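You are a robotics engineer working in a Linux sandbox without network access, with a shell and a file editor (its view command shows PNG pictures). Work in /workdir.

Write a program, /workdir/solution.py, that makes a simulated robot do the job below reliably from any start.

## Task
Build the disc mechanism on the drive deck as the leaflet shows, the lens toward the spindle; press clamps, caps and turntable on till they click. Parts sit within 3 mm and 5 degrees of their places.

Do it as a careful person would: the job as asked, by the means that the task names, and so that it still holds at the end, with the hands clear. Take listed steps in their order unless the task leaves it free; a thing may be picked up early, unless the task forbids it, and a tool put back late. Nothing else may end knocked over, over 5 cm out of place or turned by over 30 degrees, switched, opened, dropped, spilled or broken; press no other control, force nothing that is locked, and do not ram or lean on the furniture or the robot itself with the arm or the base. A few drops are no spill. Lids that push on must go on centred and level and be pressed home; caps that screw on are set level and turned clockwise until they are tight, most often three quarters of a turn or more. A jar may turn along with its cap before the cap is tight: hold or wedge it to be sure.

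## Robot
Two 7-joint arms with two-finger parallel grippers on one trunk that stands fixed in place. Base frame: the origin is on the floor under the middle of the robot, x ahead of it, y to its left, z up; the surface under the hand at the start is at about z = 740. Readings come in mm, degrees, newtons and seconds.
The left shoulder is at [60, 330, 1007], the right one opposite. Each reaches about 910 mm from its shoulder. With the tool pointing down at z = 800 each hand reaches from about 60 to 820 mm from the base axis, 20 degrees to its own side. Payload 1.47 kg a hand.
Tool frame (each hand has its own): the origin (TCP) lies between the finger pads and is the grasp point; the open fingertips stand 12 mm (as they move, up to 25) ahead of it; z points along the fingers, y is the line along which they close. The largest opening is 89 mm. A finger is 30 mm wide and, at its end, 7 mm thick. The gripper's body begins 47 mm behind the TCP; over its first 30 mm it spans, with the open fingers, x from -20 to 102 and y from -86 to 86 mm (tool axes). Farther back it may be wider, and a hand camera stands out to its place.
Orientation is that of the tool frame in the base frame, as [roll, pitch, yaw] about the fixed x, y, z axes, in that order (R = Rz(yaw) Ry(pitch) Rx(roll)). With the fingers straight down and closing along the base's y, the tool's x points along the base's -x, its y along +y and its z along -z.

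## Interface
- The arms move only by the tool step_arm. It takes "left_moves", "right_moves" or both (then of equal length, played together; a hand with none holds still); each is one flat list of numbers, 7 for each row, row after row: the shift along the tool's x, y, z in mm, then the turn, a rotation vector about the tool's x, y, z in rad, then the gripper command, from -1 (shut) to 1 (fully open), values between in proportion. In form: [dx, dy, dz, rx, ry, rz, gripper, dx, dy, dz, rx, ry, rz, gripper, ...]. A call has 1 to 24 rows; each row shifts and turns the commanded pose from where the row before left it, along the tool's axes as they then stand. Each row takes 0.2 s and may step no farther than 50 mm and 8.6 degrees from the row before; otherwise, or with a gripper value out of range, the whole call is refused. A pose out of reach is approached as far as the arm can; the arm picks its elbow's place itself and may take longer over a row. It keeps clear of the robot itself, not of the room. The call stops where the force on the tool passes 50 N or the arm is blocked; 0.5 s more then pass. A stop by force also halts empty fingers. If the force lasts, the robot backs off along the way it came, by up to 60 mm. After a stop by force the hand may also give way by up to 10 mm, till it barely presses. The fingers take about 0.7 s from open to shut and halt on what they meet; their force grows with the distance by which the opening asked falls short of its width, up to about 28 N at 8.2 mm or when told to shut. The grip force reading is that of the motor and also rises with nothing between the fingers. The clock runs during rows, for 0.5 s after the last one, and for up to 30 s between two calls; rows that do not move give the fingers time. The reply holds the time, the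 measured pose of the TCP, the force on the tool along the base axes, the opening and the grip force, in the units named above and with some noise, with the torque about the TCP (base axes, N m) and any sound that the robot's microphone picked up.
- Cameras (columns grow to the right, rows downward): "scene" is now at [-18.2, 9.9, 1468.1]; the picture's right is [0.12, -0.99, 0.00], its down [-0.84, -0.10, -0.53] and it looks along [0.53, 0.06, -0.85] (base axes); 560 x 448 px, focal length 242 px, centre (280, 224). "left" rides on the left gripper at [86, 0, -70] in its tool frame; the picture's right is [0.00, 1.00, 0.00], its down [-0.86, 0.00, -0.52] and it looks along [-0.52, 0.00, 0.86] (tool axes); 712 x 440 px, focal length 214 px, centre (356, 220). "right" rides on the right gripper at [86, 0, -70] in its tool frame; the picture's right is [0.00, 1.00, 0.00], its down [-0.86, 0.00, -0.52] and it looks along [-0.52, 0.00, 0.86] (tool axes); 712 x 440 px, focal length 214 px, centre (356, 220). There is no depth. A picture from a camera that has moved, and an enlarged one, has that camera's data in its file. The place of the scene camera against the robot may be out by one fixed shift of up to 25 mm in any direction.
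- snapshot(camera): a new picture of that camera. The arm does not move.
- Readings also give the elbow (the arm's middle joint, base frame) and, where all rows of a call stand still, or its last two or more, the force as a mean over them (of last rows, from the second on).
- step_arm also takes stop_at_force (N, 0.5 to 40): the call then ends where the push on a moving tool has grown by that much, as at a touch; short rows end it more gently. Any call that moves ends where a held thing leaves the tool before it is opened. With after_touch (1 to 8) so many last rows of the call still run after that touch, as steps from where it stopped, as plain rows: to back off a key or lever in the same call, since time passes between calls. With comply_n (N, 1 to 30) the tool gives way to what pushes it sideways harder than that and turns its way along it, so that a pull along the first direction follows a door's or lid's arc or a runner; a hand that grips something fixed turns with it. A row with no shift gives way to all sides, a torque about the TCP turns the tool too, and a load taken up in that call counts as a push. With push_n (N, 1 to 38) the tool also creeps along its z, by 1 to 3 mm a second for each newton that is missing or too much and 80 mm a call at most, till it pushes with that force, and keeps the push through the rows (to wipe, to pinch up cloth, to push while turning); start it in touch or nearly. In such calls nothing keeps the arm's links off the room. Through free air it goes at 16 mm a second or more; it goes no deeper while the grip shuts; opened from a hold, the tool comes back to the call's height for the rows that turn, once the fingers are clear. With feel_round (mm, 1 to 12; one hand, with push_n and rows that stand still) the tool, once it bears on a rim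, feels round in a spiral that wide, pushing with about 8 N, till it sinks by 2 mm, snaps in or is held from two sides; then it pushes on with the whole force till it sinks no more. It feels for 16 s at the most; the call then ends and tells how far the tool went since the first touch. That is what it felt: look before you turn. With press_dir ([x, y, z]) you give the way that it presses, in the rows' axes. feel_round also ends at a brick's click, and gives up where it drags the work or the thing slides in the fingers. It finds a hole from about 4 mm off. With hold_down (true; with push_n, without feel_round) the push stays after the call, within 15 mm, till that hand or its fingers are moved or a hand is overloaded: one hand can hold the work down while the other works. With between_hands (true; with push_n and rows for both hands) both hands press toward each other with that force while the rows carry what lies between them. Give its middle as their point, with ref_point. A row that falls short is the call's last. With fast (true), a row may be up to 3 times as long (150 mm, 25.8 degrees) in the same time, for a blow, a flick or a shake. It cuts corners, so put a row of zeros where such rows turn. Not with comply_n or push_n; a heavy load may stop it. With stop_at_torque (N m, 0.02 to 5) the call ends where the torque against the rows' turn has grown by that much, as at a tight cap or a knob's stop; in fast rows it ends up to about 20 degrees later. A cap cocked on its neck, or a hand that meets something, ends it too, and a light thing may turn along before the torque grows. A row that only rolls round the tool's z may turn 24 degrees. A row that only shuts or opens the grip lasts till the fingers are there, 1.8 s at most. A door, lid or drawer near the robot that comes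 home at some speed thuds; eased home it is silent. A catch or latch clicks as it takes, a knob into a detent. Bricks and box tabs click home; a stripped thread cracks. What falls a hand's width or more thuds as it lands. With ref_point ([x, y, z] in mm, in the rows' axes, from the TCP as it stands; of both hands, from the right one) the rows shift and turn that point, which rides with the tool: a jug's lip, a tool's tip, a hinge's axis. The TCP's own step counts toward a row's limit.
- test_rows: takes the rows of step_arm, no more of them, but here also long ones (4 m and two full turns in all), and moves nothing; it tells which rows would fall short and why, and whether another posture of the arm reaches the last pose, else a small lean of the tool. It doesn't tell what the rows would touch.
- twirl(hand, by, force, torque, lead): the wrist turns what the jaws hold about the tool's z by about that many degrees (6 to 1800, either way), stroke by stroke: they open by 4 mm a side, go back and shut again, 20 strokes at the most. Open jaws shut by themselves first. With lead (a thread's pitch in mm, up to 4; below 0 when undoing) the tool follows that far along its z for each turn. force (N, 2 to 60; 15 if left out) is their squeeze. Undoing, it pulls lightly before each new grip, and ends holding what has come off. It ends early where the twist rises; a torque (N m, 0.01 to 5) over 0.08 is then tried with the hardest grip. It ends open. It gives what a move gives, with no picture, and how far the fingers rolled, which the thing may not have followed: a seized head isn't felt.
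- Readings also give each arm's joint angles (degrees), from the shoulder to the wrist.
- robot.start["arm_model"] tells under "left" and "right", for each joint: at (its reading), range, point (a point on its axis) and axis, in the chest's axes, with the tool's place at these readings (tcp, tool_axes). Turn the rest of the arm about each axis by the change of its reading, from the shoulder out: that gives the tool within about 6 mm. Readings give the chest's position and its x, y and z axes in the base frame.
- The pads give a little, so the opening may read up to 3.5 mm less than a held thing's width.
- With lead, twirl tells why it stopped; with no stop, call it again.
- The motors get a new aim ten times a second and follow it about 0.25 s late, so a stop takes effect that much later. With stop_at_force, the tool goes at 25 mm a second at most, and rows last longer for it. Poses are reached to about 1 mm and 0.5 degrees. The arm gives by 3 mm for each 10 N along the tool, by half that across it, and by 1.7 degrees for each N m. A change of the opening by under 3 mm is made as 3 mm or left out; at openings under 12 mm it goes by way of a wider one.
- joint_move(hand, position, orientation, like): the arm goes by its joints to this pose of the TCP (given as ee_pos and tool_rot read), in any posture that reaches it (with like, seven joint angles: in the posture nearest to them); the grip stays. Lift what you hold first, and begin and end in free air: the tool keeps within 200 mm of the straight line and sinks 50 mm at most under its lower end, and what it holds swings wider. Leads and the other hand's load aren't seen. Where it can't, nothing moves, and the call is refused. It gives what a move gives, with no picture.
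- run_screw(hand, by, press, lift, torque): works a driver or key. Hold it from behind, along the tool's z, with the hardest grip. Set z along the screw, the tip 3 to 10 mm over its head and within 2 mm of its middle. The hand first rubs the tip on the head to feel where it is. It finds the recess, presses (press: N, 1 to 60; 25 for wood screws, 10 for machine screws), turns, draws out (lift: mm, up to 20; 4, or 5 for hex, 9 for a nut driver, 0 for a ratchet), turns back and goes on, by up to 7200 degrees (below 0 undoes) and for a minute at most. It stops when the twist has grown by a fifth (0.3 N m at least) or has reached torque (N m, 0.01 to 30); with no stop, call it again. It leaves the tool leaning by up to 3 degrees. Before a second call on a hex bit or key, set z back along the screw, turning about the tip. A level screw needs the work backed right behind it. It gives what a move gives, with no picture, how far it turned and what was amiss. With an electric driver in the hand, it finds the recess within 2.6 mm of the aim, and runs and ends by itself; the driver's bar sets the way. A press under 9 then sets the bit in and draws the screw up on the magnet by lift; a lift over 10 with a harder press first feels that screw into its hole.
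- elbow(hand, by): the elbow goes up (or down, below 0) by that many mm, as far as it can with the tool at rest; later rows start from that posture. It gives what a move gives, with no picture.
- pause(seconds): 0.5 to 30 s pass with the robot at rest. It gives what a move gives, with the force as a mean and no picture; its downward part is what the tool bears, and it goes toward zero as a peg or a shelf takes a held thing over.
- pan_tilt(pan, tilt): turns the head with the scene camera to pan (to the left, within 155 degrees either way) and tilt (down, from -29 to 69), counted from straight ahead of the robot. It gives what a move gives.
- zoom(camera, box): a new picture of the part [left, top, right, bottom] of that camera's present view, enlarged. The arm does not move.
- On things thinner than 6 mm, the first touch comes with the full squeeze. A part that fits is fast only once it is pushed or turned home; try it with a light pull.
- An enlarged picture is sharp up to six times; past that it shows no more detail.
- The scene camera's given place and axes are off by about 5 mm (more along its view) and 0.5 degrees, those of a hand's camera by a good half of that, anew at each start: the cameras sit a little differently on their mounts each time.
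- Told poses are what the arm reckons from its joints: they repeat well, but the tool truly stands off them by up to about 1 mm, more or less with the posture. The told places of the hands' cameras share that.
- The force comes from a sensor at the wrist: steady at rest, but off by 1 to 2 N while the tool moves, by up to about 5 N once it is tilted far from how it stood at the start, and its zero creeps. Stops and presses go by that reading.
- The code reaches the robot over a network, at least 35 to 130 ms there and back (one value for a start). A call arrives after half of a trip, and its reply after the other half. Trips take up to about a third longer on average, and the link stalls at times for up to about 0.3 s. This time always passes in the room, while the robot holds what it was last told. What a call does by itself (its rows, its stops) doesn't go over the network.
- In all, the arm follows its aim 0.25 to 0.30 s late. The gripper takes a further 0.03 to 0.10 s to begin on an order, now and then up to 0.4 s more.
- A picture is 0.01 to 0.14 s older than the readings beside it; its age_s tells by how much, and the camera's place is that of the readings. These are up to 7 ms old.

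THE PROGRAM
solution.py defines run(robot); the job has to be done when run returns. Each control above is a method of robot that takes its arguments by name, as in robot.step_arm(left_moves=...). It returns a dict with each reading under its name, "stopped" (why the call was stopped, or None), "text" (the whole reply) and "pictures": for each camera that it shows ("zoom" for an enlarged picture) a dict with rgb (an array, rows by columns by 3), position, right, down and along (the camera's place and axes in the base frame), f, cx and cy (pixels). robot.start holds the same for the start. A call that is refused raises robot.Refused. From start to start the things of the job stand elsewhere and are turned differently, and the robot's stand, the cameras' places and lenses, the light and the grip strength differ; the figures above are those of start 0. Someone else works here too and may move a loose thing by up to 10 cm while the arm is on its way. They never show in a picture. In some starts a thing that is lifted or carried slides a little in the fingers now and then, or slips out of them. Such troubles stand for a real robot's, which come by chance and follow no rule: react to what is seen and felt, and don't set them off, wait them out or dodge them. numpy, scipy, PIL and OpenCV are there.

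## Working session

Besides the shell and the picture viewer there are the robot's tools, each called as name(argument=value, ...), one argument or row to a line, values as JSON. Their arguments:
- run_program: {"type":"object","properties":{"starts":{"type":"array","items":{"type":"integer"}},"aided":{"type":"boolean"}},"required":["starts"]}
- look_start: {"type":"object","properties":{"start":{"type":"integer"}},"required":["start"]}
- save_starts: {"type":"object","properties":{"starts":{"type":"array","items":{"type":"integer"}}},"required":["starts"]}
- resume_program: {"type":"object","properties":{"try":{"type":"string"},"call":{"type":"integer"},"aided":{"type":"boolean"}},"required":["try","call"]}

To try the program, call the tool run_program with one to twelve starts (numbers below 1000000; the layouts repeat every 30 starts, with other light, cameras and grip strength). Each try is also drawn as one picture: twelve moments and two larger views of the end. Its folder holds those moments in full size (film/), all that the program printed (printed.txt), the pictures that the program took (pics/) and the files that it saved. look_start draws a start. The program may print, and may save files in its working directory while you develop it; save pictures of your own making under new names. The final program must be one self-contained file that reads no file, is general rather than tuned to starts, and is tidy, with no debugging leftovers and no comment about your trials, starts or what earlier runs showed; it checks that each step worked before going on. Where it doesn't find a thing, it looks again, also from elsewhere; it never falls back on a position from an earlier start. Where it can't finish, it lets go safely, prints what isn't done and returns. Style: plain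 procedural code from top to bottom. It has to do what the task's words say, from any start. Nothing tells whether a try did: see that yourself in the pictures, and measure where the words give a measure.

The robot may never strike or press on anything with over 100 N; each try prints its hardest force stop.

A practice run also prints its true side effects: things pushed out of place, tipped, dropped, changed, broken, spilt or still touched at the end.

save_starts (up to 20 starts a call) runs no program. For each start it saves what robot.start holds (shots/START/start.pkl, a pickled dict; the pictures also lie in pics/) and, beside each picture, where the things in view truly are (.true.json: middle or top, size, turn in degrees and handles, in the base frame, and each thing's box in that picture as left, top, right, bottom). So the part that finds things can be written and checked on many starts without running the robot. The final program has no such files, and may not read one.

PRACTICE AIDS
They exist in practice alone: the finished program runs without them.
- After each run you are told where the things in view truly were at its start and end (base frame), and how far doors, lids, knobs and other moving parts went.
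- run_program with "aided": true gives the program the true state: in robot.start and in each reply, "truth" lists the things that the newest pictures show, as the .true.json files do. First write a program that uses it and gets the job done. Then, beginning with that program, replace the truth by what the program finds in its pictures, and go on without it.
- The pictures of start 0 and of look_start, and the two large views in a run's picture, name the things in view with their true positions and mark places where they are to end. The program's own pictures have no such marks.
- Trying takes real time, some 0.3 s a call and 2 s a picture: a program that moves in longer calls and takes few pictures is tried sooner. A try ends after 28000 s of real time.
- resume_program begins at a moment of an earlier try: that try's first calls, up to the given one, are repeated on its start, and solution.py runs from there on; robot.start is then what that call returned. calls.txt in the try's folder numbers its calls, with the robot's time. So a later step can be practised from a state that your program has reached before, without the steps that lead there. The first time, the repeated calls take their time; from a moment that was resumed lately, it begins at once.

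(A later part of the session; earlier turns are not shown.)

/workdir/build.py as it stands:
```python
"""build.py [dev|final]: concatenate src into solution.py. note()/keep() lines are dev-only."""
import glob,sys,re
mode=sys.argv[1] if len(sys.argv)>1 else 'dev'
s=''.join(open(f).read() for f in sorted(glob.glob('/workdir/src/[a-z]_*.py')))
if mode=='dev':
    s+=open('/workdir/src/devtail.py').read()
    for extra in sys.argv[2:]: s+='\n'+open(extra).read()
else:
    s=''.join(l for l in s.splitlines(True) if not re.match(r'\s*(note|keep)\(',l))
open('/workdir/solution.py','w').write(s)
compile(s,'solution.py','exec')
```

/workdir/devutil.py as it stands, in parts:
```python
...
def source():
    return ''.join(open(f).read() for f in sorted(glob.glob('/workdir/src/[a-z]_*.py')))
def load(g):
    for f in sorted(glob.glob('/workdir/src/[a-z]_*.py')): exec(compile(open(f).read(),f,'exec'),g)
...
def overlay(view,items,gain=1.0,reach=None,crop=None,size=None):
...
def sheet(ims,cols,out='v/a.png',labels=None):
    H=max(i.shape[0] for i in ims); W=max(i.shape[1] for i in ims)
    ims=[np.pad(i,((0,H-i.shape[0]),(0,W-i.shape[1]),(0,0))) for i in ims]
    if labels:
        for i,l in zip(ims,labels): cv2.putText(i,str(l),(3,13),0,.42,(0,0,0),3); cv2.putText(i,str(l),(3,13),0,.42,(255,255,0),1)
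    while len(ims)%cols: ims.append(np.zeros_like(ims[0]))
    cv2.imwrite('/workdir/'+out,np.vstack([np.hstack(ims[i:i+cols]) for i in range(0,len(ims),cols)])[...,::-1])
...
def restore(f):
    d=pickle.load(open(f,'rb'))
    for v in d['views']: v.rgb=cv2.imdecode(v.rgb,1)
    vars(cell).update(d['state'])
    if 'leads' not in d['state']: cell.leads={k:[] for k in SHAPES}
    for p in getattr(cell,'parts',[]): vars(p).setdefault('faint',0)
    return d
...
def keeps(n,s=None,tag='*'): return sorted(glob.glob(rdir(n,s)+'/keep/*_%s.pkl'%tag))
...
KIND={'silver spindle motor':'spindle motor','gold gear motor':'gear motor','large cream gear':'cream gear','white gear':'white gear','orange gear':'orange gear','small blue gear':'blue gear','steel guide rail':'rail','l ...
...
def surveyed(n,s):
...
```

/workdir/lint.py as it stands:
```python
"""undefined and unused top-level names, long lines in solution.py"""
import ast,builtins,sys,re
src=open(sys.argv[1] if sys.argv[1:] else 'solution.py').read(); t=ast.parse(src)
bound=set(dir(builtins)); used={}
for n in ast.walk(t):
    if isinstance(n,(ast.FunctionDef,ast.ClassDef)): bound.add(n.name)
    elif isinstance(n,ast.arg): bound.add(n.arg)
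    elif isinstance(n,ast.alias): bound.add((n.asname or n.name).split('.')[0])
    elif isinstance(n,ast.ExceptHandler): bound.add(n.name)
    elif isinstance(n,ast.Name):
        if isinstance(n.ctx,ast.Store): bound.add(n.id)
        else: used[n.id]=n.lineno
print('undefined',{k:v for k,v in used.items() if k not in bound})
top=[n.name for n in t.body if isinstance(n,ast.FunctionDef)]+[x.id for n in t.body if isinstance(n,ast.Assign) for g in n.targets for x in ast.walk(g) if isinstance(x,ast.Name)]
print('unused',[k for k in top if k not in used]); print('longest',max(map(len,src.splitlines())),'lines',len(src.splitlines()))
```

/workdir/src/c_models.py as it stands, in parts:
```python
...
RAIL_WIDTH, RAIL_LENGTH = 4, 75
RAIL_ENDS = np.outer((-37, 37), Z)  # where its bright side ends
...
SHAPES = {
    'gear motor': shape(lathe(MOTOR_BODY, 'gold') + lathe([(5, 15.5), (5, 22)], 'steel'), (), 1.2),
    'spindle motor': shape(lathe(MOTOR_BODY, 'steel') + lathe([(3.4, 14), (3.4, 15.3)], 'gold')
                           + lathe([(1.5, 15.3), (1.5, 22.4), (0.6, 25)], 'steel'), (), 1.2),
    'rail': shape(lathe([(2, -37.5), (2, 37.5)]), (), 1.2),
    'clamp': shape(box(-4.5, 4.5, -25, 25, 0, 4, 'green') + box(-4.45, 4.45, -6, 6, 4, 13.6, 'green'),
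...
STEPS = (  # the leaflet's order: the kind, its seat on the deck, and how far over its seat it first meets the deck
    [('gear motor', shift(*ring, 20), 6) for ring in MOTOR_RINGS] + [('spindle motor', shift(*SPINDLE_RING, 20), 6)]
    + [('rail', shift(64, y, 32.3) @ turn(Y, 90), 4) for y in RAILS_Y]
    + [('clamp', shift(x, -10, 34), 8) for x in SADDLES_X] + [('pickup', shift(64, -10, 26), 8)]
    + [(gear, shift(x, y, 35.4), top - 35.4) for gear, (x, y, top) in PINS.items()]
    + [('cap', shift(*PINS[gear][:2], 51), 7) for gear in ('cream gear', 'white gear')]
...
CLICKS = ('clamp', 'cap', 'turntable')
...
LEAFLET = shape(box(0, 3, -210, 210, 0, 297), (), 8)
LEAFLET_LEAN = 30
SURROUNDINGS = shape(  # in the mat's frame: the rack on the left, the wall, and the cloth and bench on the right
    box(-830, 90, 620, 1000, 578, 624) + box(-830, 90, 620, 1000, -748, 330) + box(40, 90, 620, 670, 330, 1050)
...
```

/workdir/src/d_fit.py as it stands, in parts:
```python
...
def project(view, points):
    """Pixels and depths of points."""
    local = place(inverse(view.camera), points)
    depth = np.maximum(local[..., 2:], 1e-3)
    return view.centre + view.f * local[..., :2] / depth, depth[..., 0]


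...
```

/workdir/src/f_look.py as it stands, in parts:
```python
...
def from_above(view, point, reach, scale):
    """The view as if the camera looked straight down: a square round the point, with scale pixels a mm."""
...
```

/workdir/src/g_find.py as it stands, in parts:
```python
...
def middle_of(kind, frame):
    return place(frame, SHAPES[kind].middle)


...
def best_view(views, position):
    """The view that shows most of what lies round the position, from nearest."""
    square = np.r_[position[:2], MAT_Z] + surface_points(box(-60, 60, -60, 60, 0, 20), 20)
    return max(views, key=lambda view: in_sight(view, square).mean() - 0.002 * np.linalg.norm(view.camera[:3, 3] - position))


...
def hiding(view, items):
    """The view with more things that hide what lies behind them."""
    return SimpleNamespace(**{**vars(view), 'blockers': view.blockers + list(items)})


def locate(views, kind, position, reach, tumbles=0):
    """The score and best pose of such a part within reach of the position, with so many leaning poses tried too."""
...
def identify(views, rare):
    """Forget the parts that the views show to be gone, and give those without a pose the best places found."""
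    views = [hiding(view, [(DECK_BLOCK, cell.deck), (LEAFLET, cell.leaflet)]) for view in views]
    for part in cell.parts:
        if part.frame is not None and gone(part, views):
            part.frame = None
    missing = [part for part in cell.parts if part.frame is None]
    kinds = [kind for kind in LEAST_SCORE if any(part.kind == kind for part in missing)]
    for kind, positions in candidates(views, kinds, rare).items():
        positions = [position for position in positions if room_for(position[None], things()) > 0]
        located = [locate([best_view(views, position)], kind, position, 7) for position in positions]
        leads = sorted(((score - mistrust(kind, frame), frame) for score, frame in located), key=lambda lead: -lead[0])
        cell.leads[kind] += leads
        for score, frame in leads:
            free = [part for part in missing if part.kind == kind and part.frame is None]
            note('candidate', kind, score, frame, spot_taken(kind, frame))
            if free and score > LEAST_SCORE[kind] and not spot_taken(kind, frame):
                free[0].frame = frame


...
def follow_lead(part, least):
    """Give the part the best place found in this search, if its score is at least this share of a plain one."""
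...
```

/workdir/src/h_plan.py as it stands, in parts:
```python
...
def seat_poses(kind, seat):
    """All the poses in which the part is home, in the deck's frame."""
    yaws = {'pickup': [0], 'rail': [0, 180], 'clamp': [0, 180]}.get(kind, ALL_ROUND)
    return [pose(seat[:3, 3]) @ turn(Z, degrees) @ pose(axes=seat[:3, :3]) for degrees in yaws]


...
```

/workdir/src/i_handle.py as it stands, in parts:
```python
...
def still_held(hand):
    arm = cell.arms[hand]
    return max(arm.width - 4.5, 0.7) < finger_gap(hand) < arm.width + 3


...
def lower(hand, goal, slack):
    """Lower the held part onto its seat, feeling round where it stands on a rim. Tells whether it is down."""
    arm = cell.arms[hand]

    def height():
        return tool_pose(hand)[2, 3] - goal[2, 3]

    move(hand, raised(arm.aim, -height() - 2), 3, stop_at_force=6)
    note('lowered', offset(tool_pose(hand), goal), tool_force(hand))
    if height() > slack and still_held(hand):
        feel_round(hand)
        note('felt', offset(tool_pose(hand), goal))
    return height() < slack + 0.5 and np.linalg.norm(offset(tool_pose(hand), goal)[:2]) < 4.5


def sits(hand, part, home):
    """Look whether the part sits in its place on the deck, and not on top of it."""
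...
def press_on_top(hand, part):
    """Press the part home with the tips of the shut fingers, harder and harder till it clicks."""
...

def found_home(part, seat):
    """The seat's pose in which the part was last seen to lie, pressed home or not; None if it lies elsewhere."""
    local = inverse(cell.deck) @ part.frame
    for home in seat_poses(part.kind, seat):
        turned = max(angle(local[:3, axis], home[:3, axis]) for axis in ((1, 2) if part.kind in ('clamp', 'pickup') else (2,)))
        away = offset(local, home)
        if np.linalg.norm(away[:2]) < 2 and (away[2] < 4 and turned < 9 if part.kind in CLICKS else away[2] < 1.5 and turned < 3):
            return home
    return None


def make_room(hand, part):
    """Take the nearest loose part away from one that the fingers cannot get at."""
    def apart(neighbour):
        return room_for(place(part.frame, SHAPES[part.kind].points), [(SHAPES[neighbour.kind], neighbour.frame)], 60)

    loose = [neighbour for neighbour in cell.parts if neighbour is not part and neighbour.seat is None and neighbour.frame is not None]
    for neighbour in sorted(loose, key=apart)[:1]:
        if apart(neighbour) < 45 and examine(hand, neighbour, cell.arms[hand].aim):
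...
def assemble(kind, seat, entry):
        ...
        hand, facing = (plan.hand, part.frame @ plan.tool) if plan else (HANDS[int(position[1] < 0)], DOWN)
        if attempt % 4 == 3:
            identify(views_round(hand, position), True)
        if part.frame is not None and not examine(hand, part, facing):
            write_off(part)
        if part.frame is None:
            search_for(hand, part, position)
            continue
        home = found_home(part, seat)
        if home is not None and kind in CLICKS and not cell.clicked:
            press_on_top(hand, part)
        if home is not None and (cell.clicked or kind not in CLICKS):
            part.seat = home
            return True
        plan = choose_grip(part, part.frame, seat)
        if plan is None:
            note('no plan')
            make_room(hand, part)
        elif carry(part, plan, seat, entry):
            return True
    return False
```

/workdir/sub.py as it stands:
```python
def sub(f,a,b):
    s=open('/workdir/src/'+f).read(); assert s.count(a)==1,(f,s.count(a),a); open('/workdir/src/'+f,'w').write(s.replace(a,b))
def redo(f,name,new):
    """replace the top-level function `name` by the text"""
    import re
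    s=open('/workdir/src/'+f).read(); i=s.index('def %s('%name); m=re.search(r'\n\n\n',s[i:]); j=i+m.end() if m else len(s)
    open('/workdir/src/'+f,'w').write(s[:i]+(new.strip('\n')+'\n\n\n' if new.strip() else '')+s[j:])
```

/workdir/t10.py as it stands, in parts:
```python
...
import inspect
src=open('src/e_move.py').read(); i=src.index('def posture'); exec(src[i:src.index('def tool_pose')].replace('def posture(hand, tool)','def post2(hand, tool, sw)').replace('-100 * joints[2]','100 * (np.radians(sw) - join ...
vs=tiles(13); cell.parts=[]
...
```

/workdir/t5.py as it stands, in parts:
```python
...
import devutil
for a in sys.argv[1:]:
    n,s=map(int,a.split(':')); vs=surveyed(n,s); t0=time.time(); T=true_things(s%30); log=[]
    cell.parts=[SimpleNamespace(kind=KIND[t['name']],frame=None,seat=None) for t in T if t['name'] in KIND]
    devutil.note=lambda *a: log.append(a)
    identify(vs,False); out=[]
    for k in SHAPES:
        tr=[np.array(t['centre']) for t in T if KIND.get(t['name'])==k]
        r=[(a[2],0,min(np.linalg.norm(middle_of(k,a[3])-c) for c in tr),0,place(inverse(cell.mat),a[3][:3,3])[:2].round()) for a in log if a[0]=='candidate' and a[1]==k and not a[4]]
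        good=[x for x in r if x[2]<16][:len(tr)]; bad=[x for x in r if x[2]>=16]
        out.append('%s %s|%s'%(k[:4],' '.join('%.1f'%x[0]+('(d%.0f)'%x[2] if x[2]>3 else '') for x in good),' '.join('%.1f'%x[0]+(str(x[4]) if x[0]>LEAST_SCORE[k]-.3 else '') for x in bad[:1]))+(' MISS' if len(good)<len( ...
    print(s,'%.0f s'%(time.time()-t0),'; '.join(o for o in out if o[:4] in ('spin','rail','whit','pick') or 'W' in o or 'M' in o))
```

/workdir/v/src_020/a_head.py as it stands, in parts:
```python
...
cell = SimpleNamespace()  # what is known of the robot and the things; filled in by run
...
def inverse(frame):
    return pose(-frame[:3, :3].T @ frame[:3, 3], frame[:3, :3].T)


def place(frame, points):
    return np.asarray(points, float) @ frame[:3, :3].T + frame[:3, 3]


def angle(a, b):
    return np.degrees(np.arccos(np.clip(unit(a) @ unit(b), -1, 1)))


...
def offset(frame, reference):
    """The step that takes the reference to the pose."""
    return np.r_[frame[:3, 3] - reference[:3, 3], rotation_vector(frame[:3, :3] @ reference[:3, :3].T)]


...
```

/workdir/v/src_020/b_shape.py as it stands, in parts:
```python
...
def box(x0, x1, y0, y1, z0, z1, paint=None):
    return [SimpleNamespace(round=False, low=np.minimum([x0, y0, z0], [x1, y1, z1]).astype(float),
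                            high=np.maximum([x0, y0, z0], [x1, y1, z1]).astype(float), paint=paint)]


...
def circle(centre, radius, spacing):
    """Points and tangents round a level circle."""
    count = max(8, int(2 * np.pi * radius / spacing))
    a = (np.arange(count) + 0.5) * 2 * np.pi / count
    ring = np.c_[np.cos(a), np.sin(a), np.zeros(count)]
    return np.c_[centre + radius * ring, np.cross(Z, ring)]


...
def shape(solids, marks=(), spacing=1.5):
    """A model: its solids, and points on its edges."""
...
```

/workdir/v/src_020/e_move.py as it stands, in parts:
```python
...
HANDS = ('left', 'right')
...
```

```bash
cd /workdir && export OMP_NUM_THREADS=1 OPENBLAS_NUM_THREADS=1 && cat > /tmp/e3.py <<'EOF'
import sys; sys.path.insert(0,'/workdir')
from sub import *
sub('c_models.py',"LEAFLET_LEAN = 30\n","LEAFLET_BLOCK = shape(box(0, 130, -215, 215, 0, 297), (), 50)  # with the props behind it\nLEAFLET_LEAN = 30\n")
sub('e_move.py',"(LEAFLET, cell.leaflet)","(LEAFLET_BLOCK, cell.leaflet)")
sub('g_find.py',"(LEAFLET, cell.leaflet)","(LEAFLET_BLOCK, cell.leaflet)")
EOF
python3 /tmp/e3.py; cat > /tmp/v2.py <<'EOF'
import sys; sys.path.insert(0,'/workdir')
from devutil import *
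ims=[];lab=[]
for n,s,k in ((20,16,'rail'),(20,14,'rail'),(20,40,'rail'),(19,3,'rail'),(19,0,'rail'),(20,15,'spindle motor'),(19,5,'spindle motor')):
    vs=surveyed(n,s); cell.parts=[]
    vs=[hiding(v,[(LEAFLET_BLOCK,cell.leaflet)]) for v in vs]
    for t in true_things(s%30):
        if KIND.get(t['name'])==k:
            p=np.array(t['centre']); v=best_view(vs,p); sc,f=locate([v],k,p,7)
            L=from_above(v,p,60,2.3); im=L.rgb.astype('u1').copy()
            for e in (project(L,place(f,RAIL_ENDS))[0] if k=='rail' else []): cv2.circle(im,tuple(e.astype(int).tolist()),6,(0,255,0),1)
            ims.append(im); lab.append('%d %.1f z%.0f/%.0f'%(s,sc,p[2],middle_of(k,f)[2]))
sheet(ims,4,labels=lab)
EOF
python3 /tmp/v2.py
```

```text
(no output)
```

View /workdir/v/a.png

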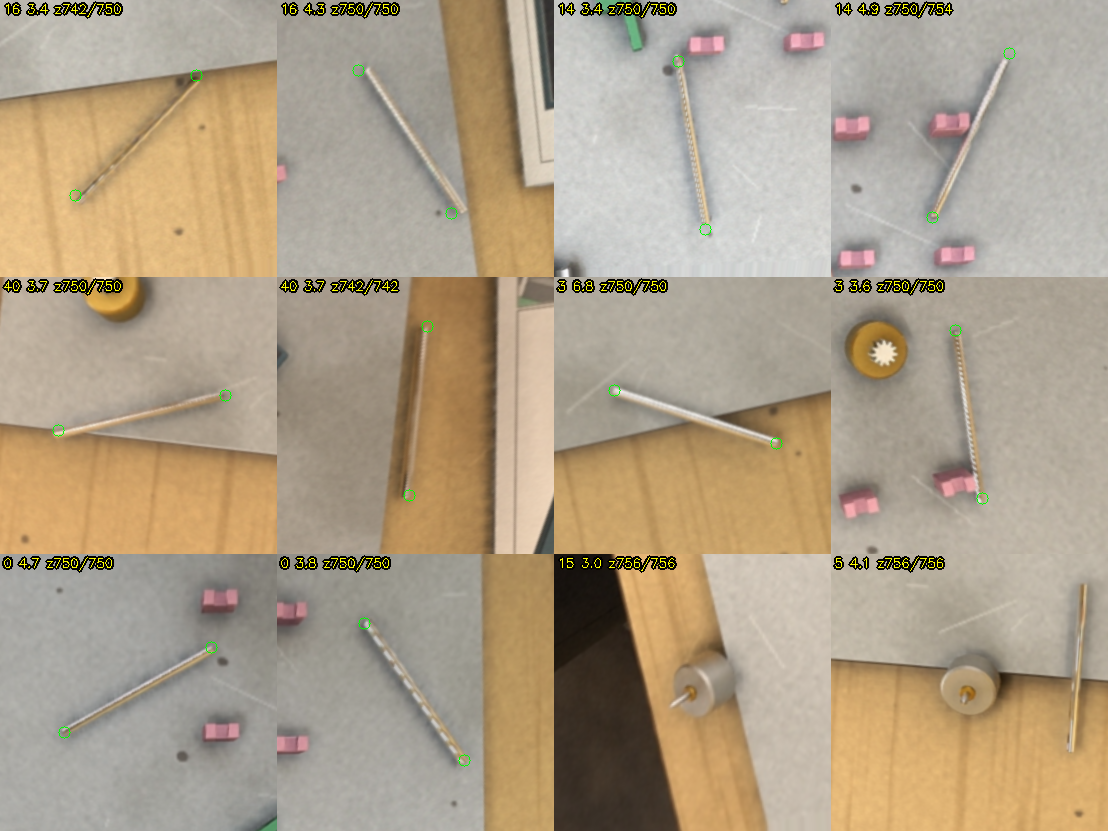

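```bash
cd /workdir && export OMP_NUM_THREADS=1 OPENBLAS_NUM_THREADS=1 && cat exstat.py truth.py; cat > t24.py <<'EOF'
# rail: 'last' look vs truth, lateral error
from devutil import *
ims=[];lab=[]
for n,ss in ((20,[12,13,14,15,16,17,18,19,32,40]),):
  for s in ss:
    tr=[np.array(t['centre']) for t in true_things(s%30) if KIND.get(t['name'])=='rail']
    for f in keeps(n,s,'last'):
        d=restore(f)
        if d['kind']!='rail': continue
        F=d['frame']; c=min(tr,key=lambda c:np.linalg.norm(c-F[:3,3])); e=place(inverse(F),c)
        ims.append(overlay(d['views'][0],[(SHAPES['rail'],F)],crop=1.1,size=270)); lab.append('%d %s'%(s,e.round(1)))
sheet(ims,6,labels=lab); print(lab)
EOF
python3 t24.py
```

```text
import glob,re,collections,sys
from devutil import LEAST_SCORE
R=[]
for n in sys.argv[1:]:
  for f in glob.glob('/workdir/runs/%03d*/log.txt'%int(n)):
    for l in open(f):
        m=re.search(r'examine ([a-z ]+) (\S+) (\S+) (\S+)',l)
        if m:
            a,b,c=map(float,m.groups()[1:]); R.append((a/LEAST_SCORE[m[1]]+b,'%s %s/%s %.2f %.2f %.2f%s'%(m[1][:4],f.split('start')[1][:-8],l.split()[0].split('/')[-1],a/LEAST_SCORE[m[1]],b,c,' T'*l.strip().endswith('1200')),c))
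R.sort(); print('; '.join(r[1] for r in R[:24])); print('low likeness:','; '.join(r[1] for r in R[24:] if r[2]<.6))
import json,glob,numpy as np
def things(s):
    out=[]
    for c in ['right','left','scene']:
        for t in json.load(open(f'/workdir/shots/{s}/pics/000_{c}.true.json'))['things']:
            if not any(o['name']==t['name'] and o['centre']==t['centre'] for o in out): out.append(t)
    return out
if __name__=='__main__':
    import sys
    for s in range(int(sys.argv[1]),int(sys.argv[2])):
        T=things(s)
        d=[t for t in T if t['name']=='drive deck'][0]
        print(s,len(T),'deck',d['centre'],d['yaw'],d['size'], '| odd:',[(t['name'],t['tilt'],t['foot_top_z']) for t in T if t['tilt']>1 or (t['foot_top_z'][0] not in (748,740))])
['12 [-0.1  0.8 -0.4]', '12 [-0.8  0.7 -0.4]', '13 [-0.7  0.2  0.9]', '13 [ -0.1   5.  -26.7]', '13 [-0.1  0.7  0.4]', '13 [ -30.4  270.7 -171.1]', '13 [   0.6  156.5 -335.1]', '13 [  -0.4 -355.9 -135.1]', '13 [  76.4  273.4 -173.7]', '13 [ -24.6 -334.8 -271.7]', '13 [  -0.5 -334.3 -260.6]', '13 [ 2.000e-01  3.512e+02 -2.507e+02]', '14 [-0.1  0.3  0.3]', '14 [-0.1 -0.6  0.2]', '15 [-0.1  0.8 -1.3]', '16 [-0.1 -0.3  0.4]', '16 [-0.1  0.2  0.5]', '17 [-0.1  0.4  0.3]', '17 [-0.6 -0.1 -0.9]', '17 [  -6.2 -311.2  -89.1]', '17 [  -6.1 -260.7   91.4]', '18 [-0.1  1.2  1.3]', '18 [ 50.2 117.6 236.5]', '18 [ 0.2 -0.5  0. ]', '18 [-0.1 10.6 -5.9]', '19 [-0.1  0.2  0.1]', '19 [   5.7 -191.  -322.6]', '19 [-0.1 -0.1 -0.7]', '32 [-0.1 -0.7 -0. ]', '32 [ 0.  -0.1 -0.7]', '40 [-0.1 -0.4 -0.5]', '40 [-0.1 -1.  -1. ]', '40 [ 65.1 -97.5  67.7]']
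```

View /workdir/v/a.png

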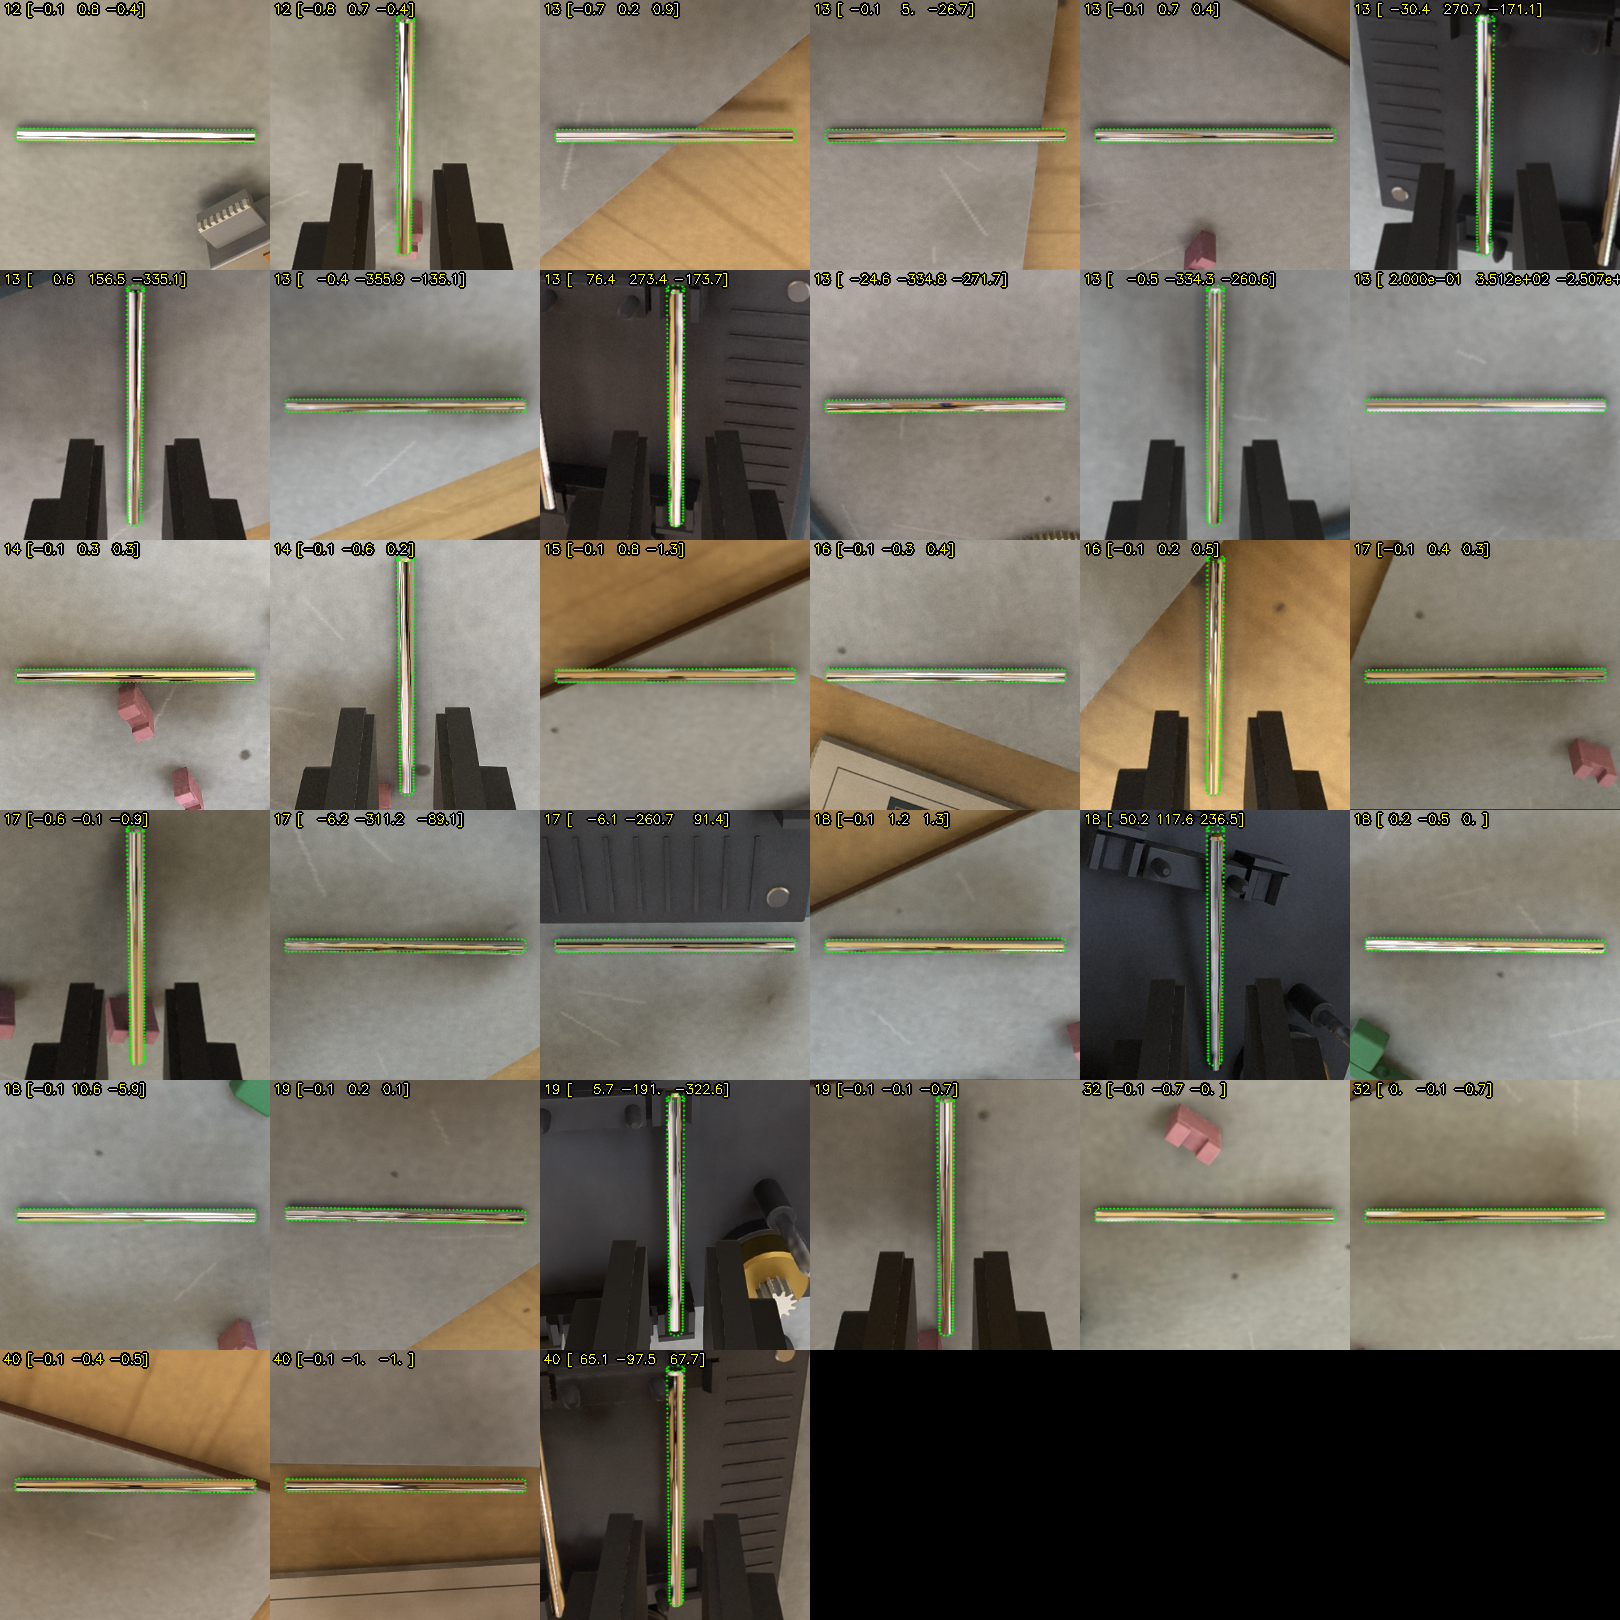

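```bash
cd /workdir && export OMP_NUM_THREADS=1 OPENBLAS_NUM_THREADS=1 && cat > /tmp/e4.py <<'EOF'
import sys; sys.path.insert(0,'/workdir')
from sub import *
redo('i_handle.py','found_home','''
def found_home(part, seat):
    """The pose in which the part, as just seen, sits in the seat, after a press if it needs one; None if it does not."""
    hand, local = min(HANDS, key=lambda hand: cell.arms[hand].parked), inverse(cell.deck) @ part.frame
    loose = 3 if part.kind in CLICKS else 1

    def miss(home):
        turned = max(angle(local[:3, axis], home[:3, axis]) for axis in ((1, 2) if part.kind in ('clamp', 'pickup') else (2,)))
        away = offset(local, home)
        return max(np.linalg.norm(away[:2]) / 2, away[2] / (1.4 * loose), turned / (3 * loose))

    home = min(seat_poses(part.kind, seat), key=miss)
    if part.kind not in CLICKS:
        return home if miss(home) < 1 or miss(home) < 2 and sits(hand, part, home) else None
    if miss(home) < 1 and not cell.clicked:
        press_on_top(hand, part)
    return home if miss(home) < 1 and cell.clicked else None
''')
sub('i_handle.py',"""        home = found_home(part, seat)
        if home is not None and kind in CLICKS and not cell.clicked:
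            press_on_top(hand, part)
        if home is not None and (cell.clicked or kind not in CLICKS):
            part.seat = home
            return True
""","""        part.seat = found_home(part, seat)
        if part.seat is not None:
            return True
""")
sub('i_handle.py',"    if height() > slack and still_held(hand):\n","    if height() > slack and still_held(hand) and arm.width != RAIL_LENGTH:\n")
EOF
python3 /tmp/e4.py && python3 build.py dev && python3 lint.py; cat t4.py; cat summ.py | head -40
```

```text
undefined {}
unused ['run']
longest 232 lines 1965
from devutil import *
import devutil
for s in map(int,sys.argv[1:]):
    vs=tiles(s); cell.blanks={k:[] for k in SHAPES}
    f='v/parts%d.pkl'%s
    if os.path.exists(f): cell.parts=pickle.load(open(f,'rb'))
    else:
        cell.parts=[SimpleNamespace(kind=kind, frame=None, seat=None, failed=[]) for kind, _, _ in STEPS]
        identify(vs,False); pickle.dump(cell.parts,open(f,'wb'))
    T=true_things(s)
    bad=[p.kind for p in cell.parts if p.frame is None or min(np.linalg.norm(middle_of(p.kind,p.frame)-t['centre']) for t in T if KIND.get(t['name'])==p.kind)>9]
    out=[]; t0=time.time()
    for part,(k,seat,e) in zip(cell.parts,STEPS):
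        cell.seatings={}; o=k[:4]
        for _ in range(4):
            p=choose_grip(part,part.frame,seat)
            if p is None: o+=' NONE'; break
            o+=' %s%.0f'%(p.hand[0],p.cost)
            for h in HANDS: cell.arms[h].parked=h!=p.hand
            if p.home is not None: break
            t1=time.time(); sp=best_spots(p.hand,part,inverse(p.tool),p.width,seat)
            o+='(c%.0f w%.0f %.0fs)'%(setting_down(k,inverse(p.tool),p.width)[0],p.width,time.time()-t1)
            if not sp: o+='NOSPOT'; break
            part.frame=landed(k,sp[0]@inverse(p.tool))
        part.frame=cell.deck@seat; part.seat=seat
        if '(' in o or 'NONE' in o or p.cost>10: out.append(o)
    print(s,bad,'%.0fs'%(time.time()-t0),'; '.join(out),flush=True)
"""summ.py RUN [START..]: condensed log: one line per step, only anomalies in detail"""
import sys,glob,re
n=int(sys.argv[1])
for d in sorted(glob.glob('runs/%03d_start*'%n),key=lambda d:int(d.split('start')[1])):
    if sys.argv[2:] and d.split('start')[1] not in sys.argv[2:]: continue
    out=[];cur=''
    for l in open(d+'/log.txt'):
        w=l.split(); t=' '.join(w[1:])
        if w[1]=='STEP': out.append('%s:%s%s'%(w[2][:4],cur,'' if w[-1]=='True' else ' FAIL')); cur=''
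        for k,c in [('examine','e'),('searched','S'),('no plan','N'),('no way','W'),('last look','l'),('gripped','g'),('touch','d'),('in hand','h'),('lowered','v'),('pressed','p'),('sits','s'),('LOST','LOST'),('!refused','R'),('tumbled','T'),('deck moved','M'),('nudge','U')]:
            if t.startswith(k): cur+=c
        if 'left the tool' in t: cur+='!'
        if 'passed its limit' in t or 'blocked' in t: cur+='FORCE'
        if 'heard' in t and 'snap' not in t: cur+='<%s>'%t.split('heard:')[1].strip()[:20]
    print(d[5:],w[0],' '.join(out))
```

```bash
cd /workdir && export OMP_NUM_THREADS=1 OPENBLAS_NUM_THREADS=1 && python3 - <<'EOF'
s=open('/workdir/t4.py').read()
a=s.index('for s in map'); b=s.index("    T=true_things")
s=s[:a]+'''for a in sys.argv[1:]:
    n,s=map(int,a.split(':')); vs=surveyed(n,s)
    f='v/parts%d_%d.pkl'%(n,s)
    if os.path.exists(f): cell.parts=pickle.load(open(f,'rb'))
    else:
        cell.parts=[SimpleNamespace(kind=kind, frame=None, seat=None, failed=[]) for kind, _, _ in STEPS]
        identify(vs,False)
        for p in cell.parts:
            if p.frame is None: follow_lead(p,.1)
        pickle.dump(cell.parts,open(f,'wb'))
'''+s[b:].replace('true_things(s)','true_things(s%30)').replace("o+=' %s%.0f'%(p.hand[0],p.cost)","o+=' %s%.0f'%(p.hand[0],p.cost)+('/w%d'%p.width if k=='rail' else '')").replace("p.cost>10","p.cost>10 or k=='rail'")
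open('/workdir/t4.py','w').write(s)
EOF
(python3 t4.py 19:0 19:3 19:4 19:5 19:6 19:7 19:8 19:9 19:10 19:11 > o1.txt 2>&1 &) ; python3 t4.py 20:12 20:13 20:14 20:15 20:16 20:17 20:18 20:19 20:32 20:40 > o2.txt 2>&1; sleep 5; cat o1.txt o2.txt
```

```text
0 [] 27s rail r13/w4; rail r10/w75; clam r29(c10 w50 0s) r5; clam r24(c6 w50 0s) r5; turn r13
3 [] 27s rail r20/w75(c0 w75 1s) l14/w75; rail l10/w75; clam l24(c6 w50 0s) l6; clam l24(c6 w50 0s) l6; cap l14
4 [] 26s rail r13/w4; rail r12/w75; clam r24(c6 w50 0s) r5; clam r30(c12 w50 4s) r24(c6 w50 0s) r5
5 [] 33s rail r10/w75; rail r10/w75; clam r29(c11 w50 3s) r24(c6 w50 0s) r5; clam r30(c12 w50 4s) r24(c6 w50 0s) r5; whit l11
6 [] 20s rail r11/w75; rail r10/w75; clam r24(c6 w50 1s) r5; clam r25(c6 w12 0s) r5
7 [] 15s rail r11/w75; rail r10/w75; clam r24(c6 w50 0s) r5; clam r25(c6 w50 0s) r5
8 [] 17s rail r11/w75; rail r11/w75; clam r24(c6 w50 0s) r5; clam r25(c6 w50 0s) r5
9 ['rail'] 22s gear l10; rail r31/w4(c1 w4 1s) r11/w75; rail r5/w4; clam r24(c6 w50 0s) r5; clam r26(c6 w50 0s) r5
10 [] 17s rail r11/w75; rail r14/w75; clam r28(c10 w50 3s) r24(c6 w50 0s) r5; clam l27(c6 w12 0s) l5
12 [] 18s rail r10/w75; rail r4/w4; clam r24(c6 w50 1s) r5; clam l27(c6 w50 1s) l6
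13 [] 25s rail r10/w75; rail r12/w75; clam r29(c11 w50 4s) r24(c6 w50 1s) r5; clam r31(c13 w50 4s) r24(c6 w50 0s) r5
14 [] 25s rail r25/w4(c1 w4 1s) r10/w75; rail r14/w4; clam r24(c6 w50 0s) r5; clam r30(c12 w50 4s) l25(c6 w50 0s) l5
15 [] 16s rail r10/w75; rail r13/w4; clam r24(c6 w50 0s) r5; clam r24(c6 w50 0s) r6; pick r12
16 [] 16s rail r11/w75; rail r13/w4; clam r24(c6 w50 0s) r6; clam r24(c6 w50 0s) r6
17 [] 13s rail r11/w75; rail r5/w4; clam r24(c6 w50 0s) r6; clam r24(c6 w50 0s) r5
18 [] 17s gear r22(c3 w24 1s) r7; rail r10/w75; rail r10/w75; clam r24(c6 w50 0s) r5; clam r24(c6 w50 0s) r6
19 [] 19s rail r10/w75; rail r13/w4; clam r30(c12 w50 5s) r24(c6 w50 0s) r5; clam r24(c6 w50 0s) r5
32 [] 16s rail r10/w75; rail r10/w75; clam r30(c12 w50 4s) r24(c6 w50 0s) r5; clam r24(c6 w50 0s) r5
40 [] 14s rail r11/w75; rail r13/w75; clam r28(c5 w12 0s) l6; clam l26(c6 w12 0s) l5
```

```bash
cd /workdir && tail -1 o1.txt; python3 build.py dev && rm -rf v/src_024 && cp -r src v/src_024
df -h /workdir | tail -1
```

```text
10 [] 17s rail r11/w75; rail r14/w75; clam r28(c10 w50 3s) r24(c6 w50 0s) r5; clam l27(c6 w12 0s) l5
/dev/vda        252G  4.6G   77G   6% /
```

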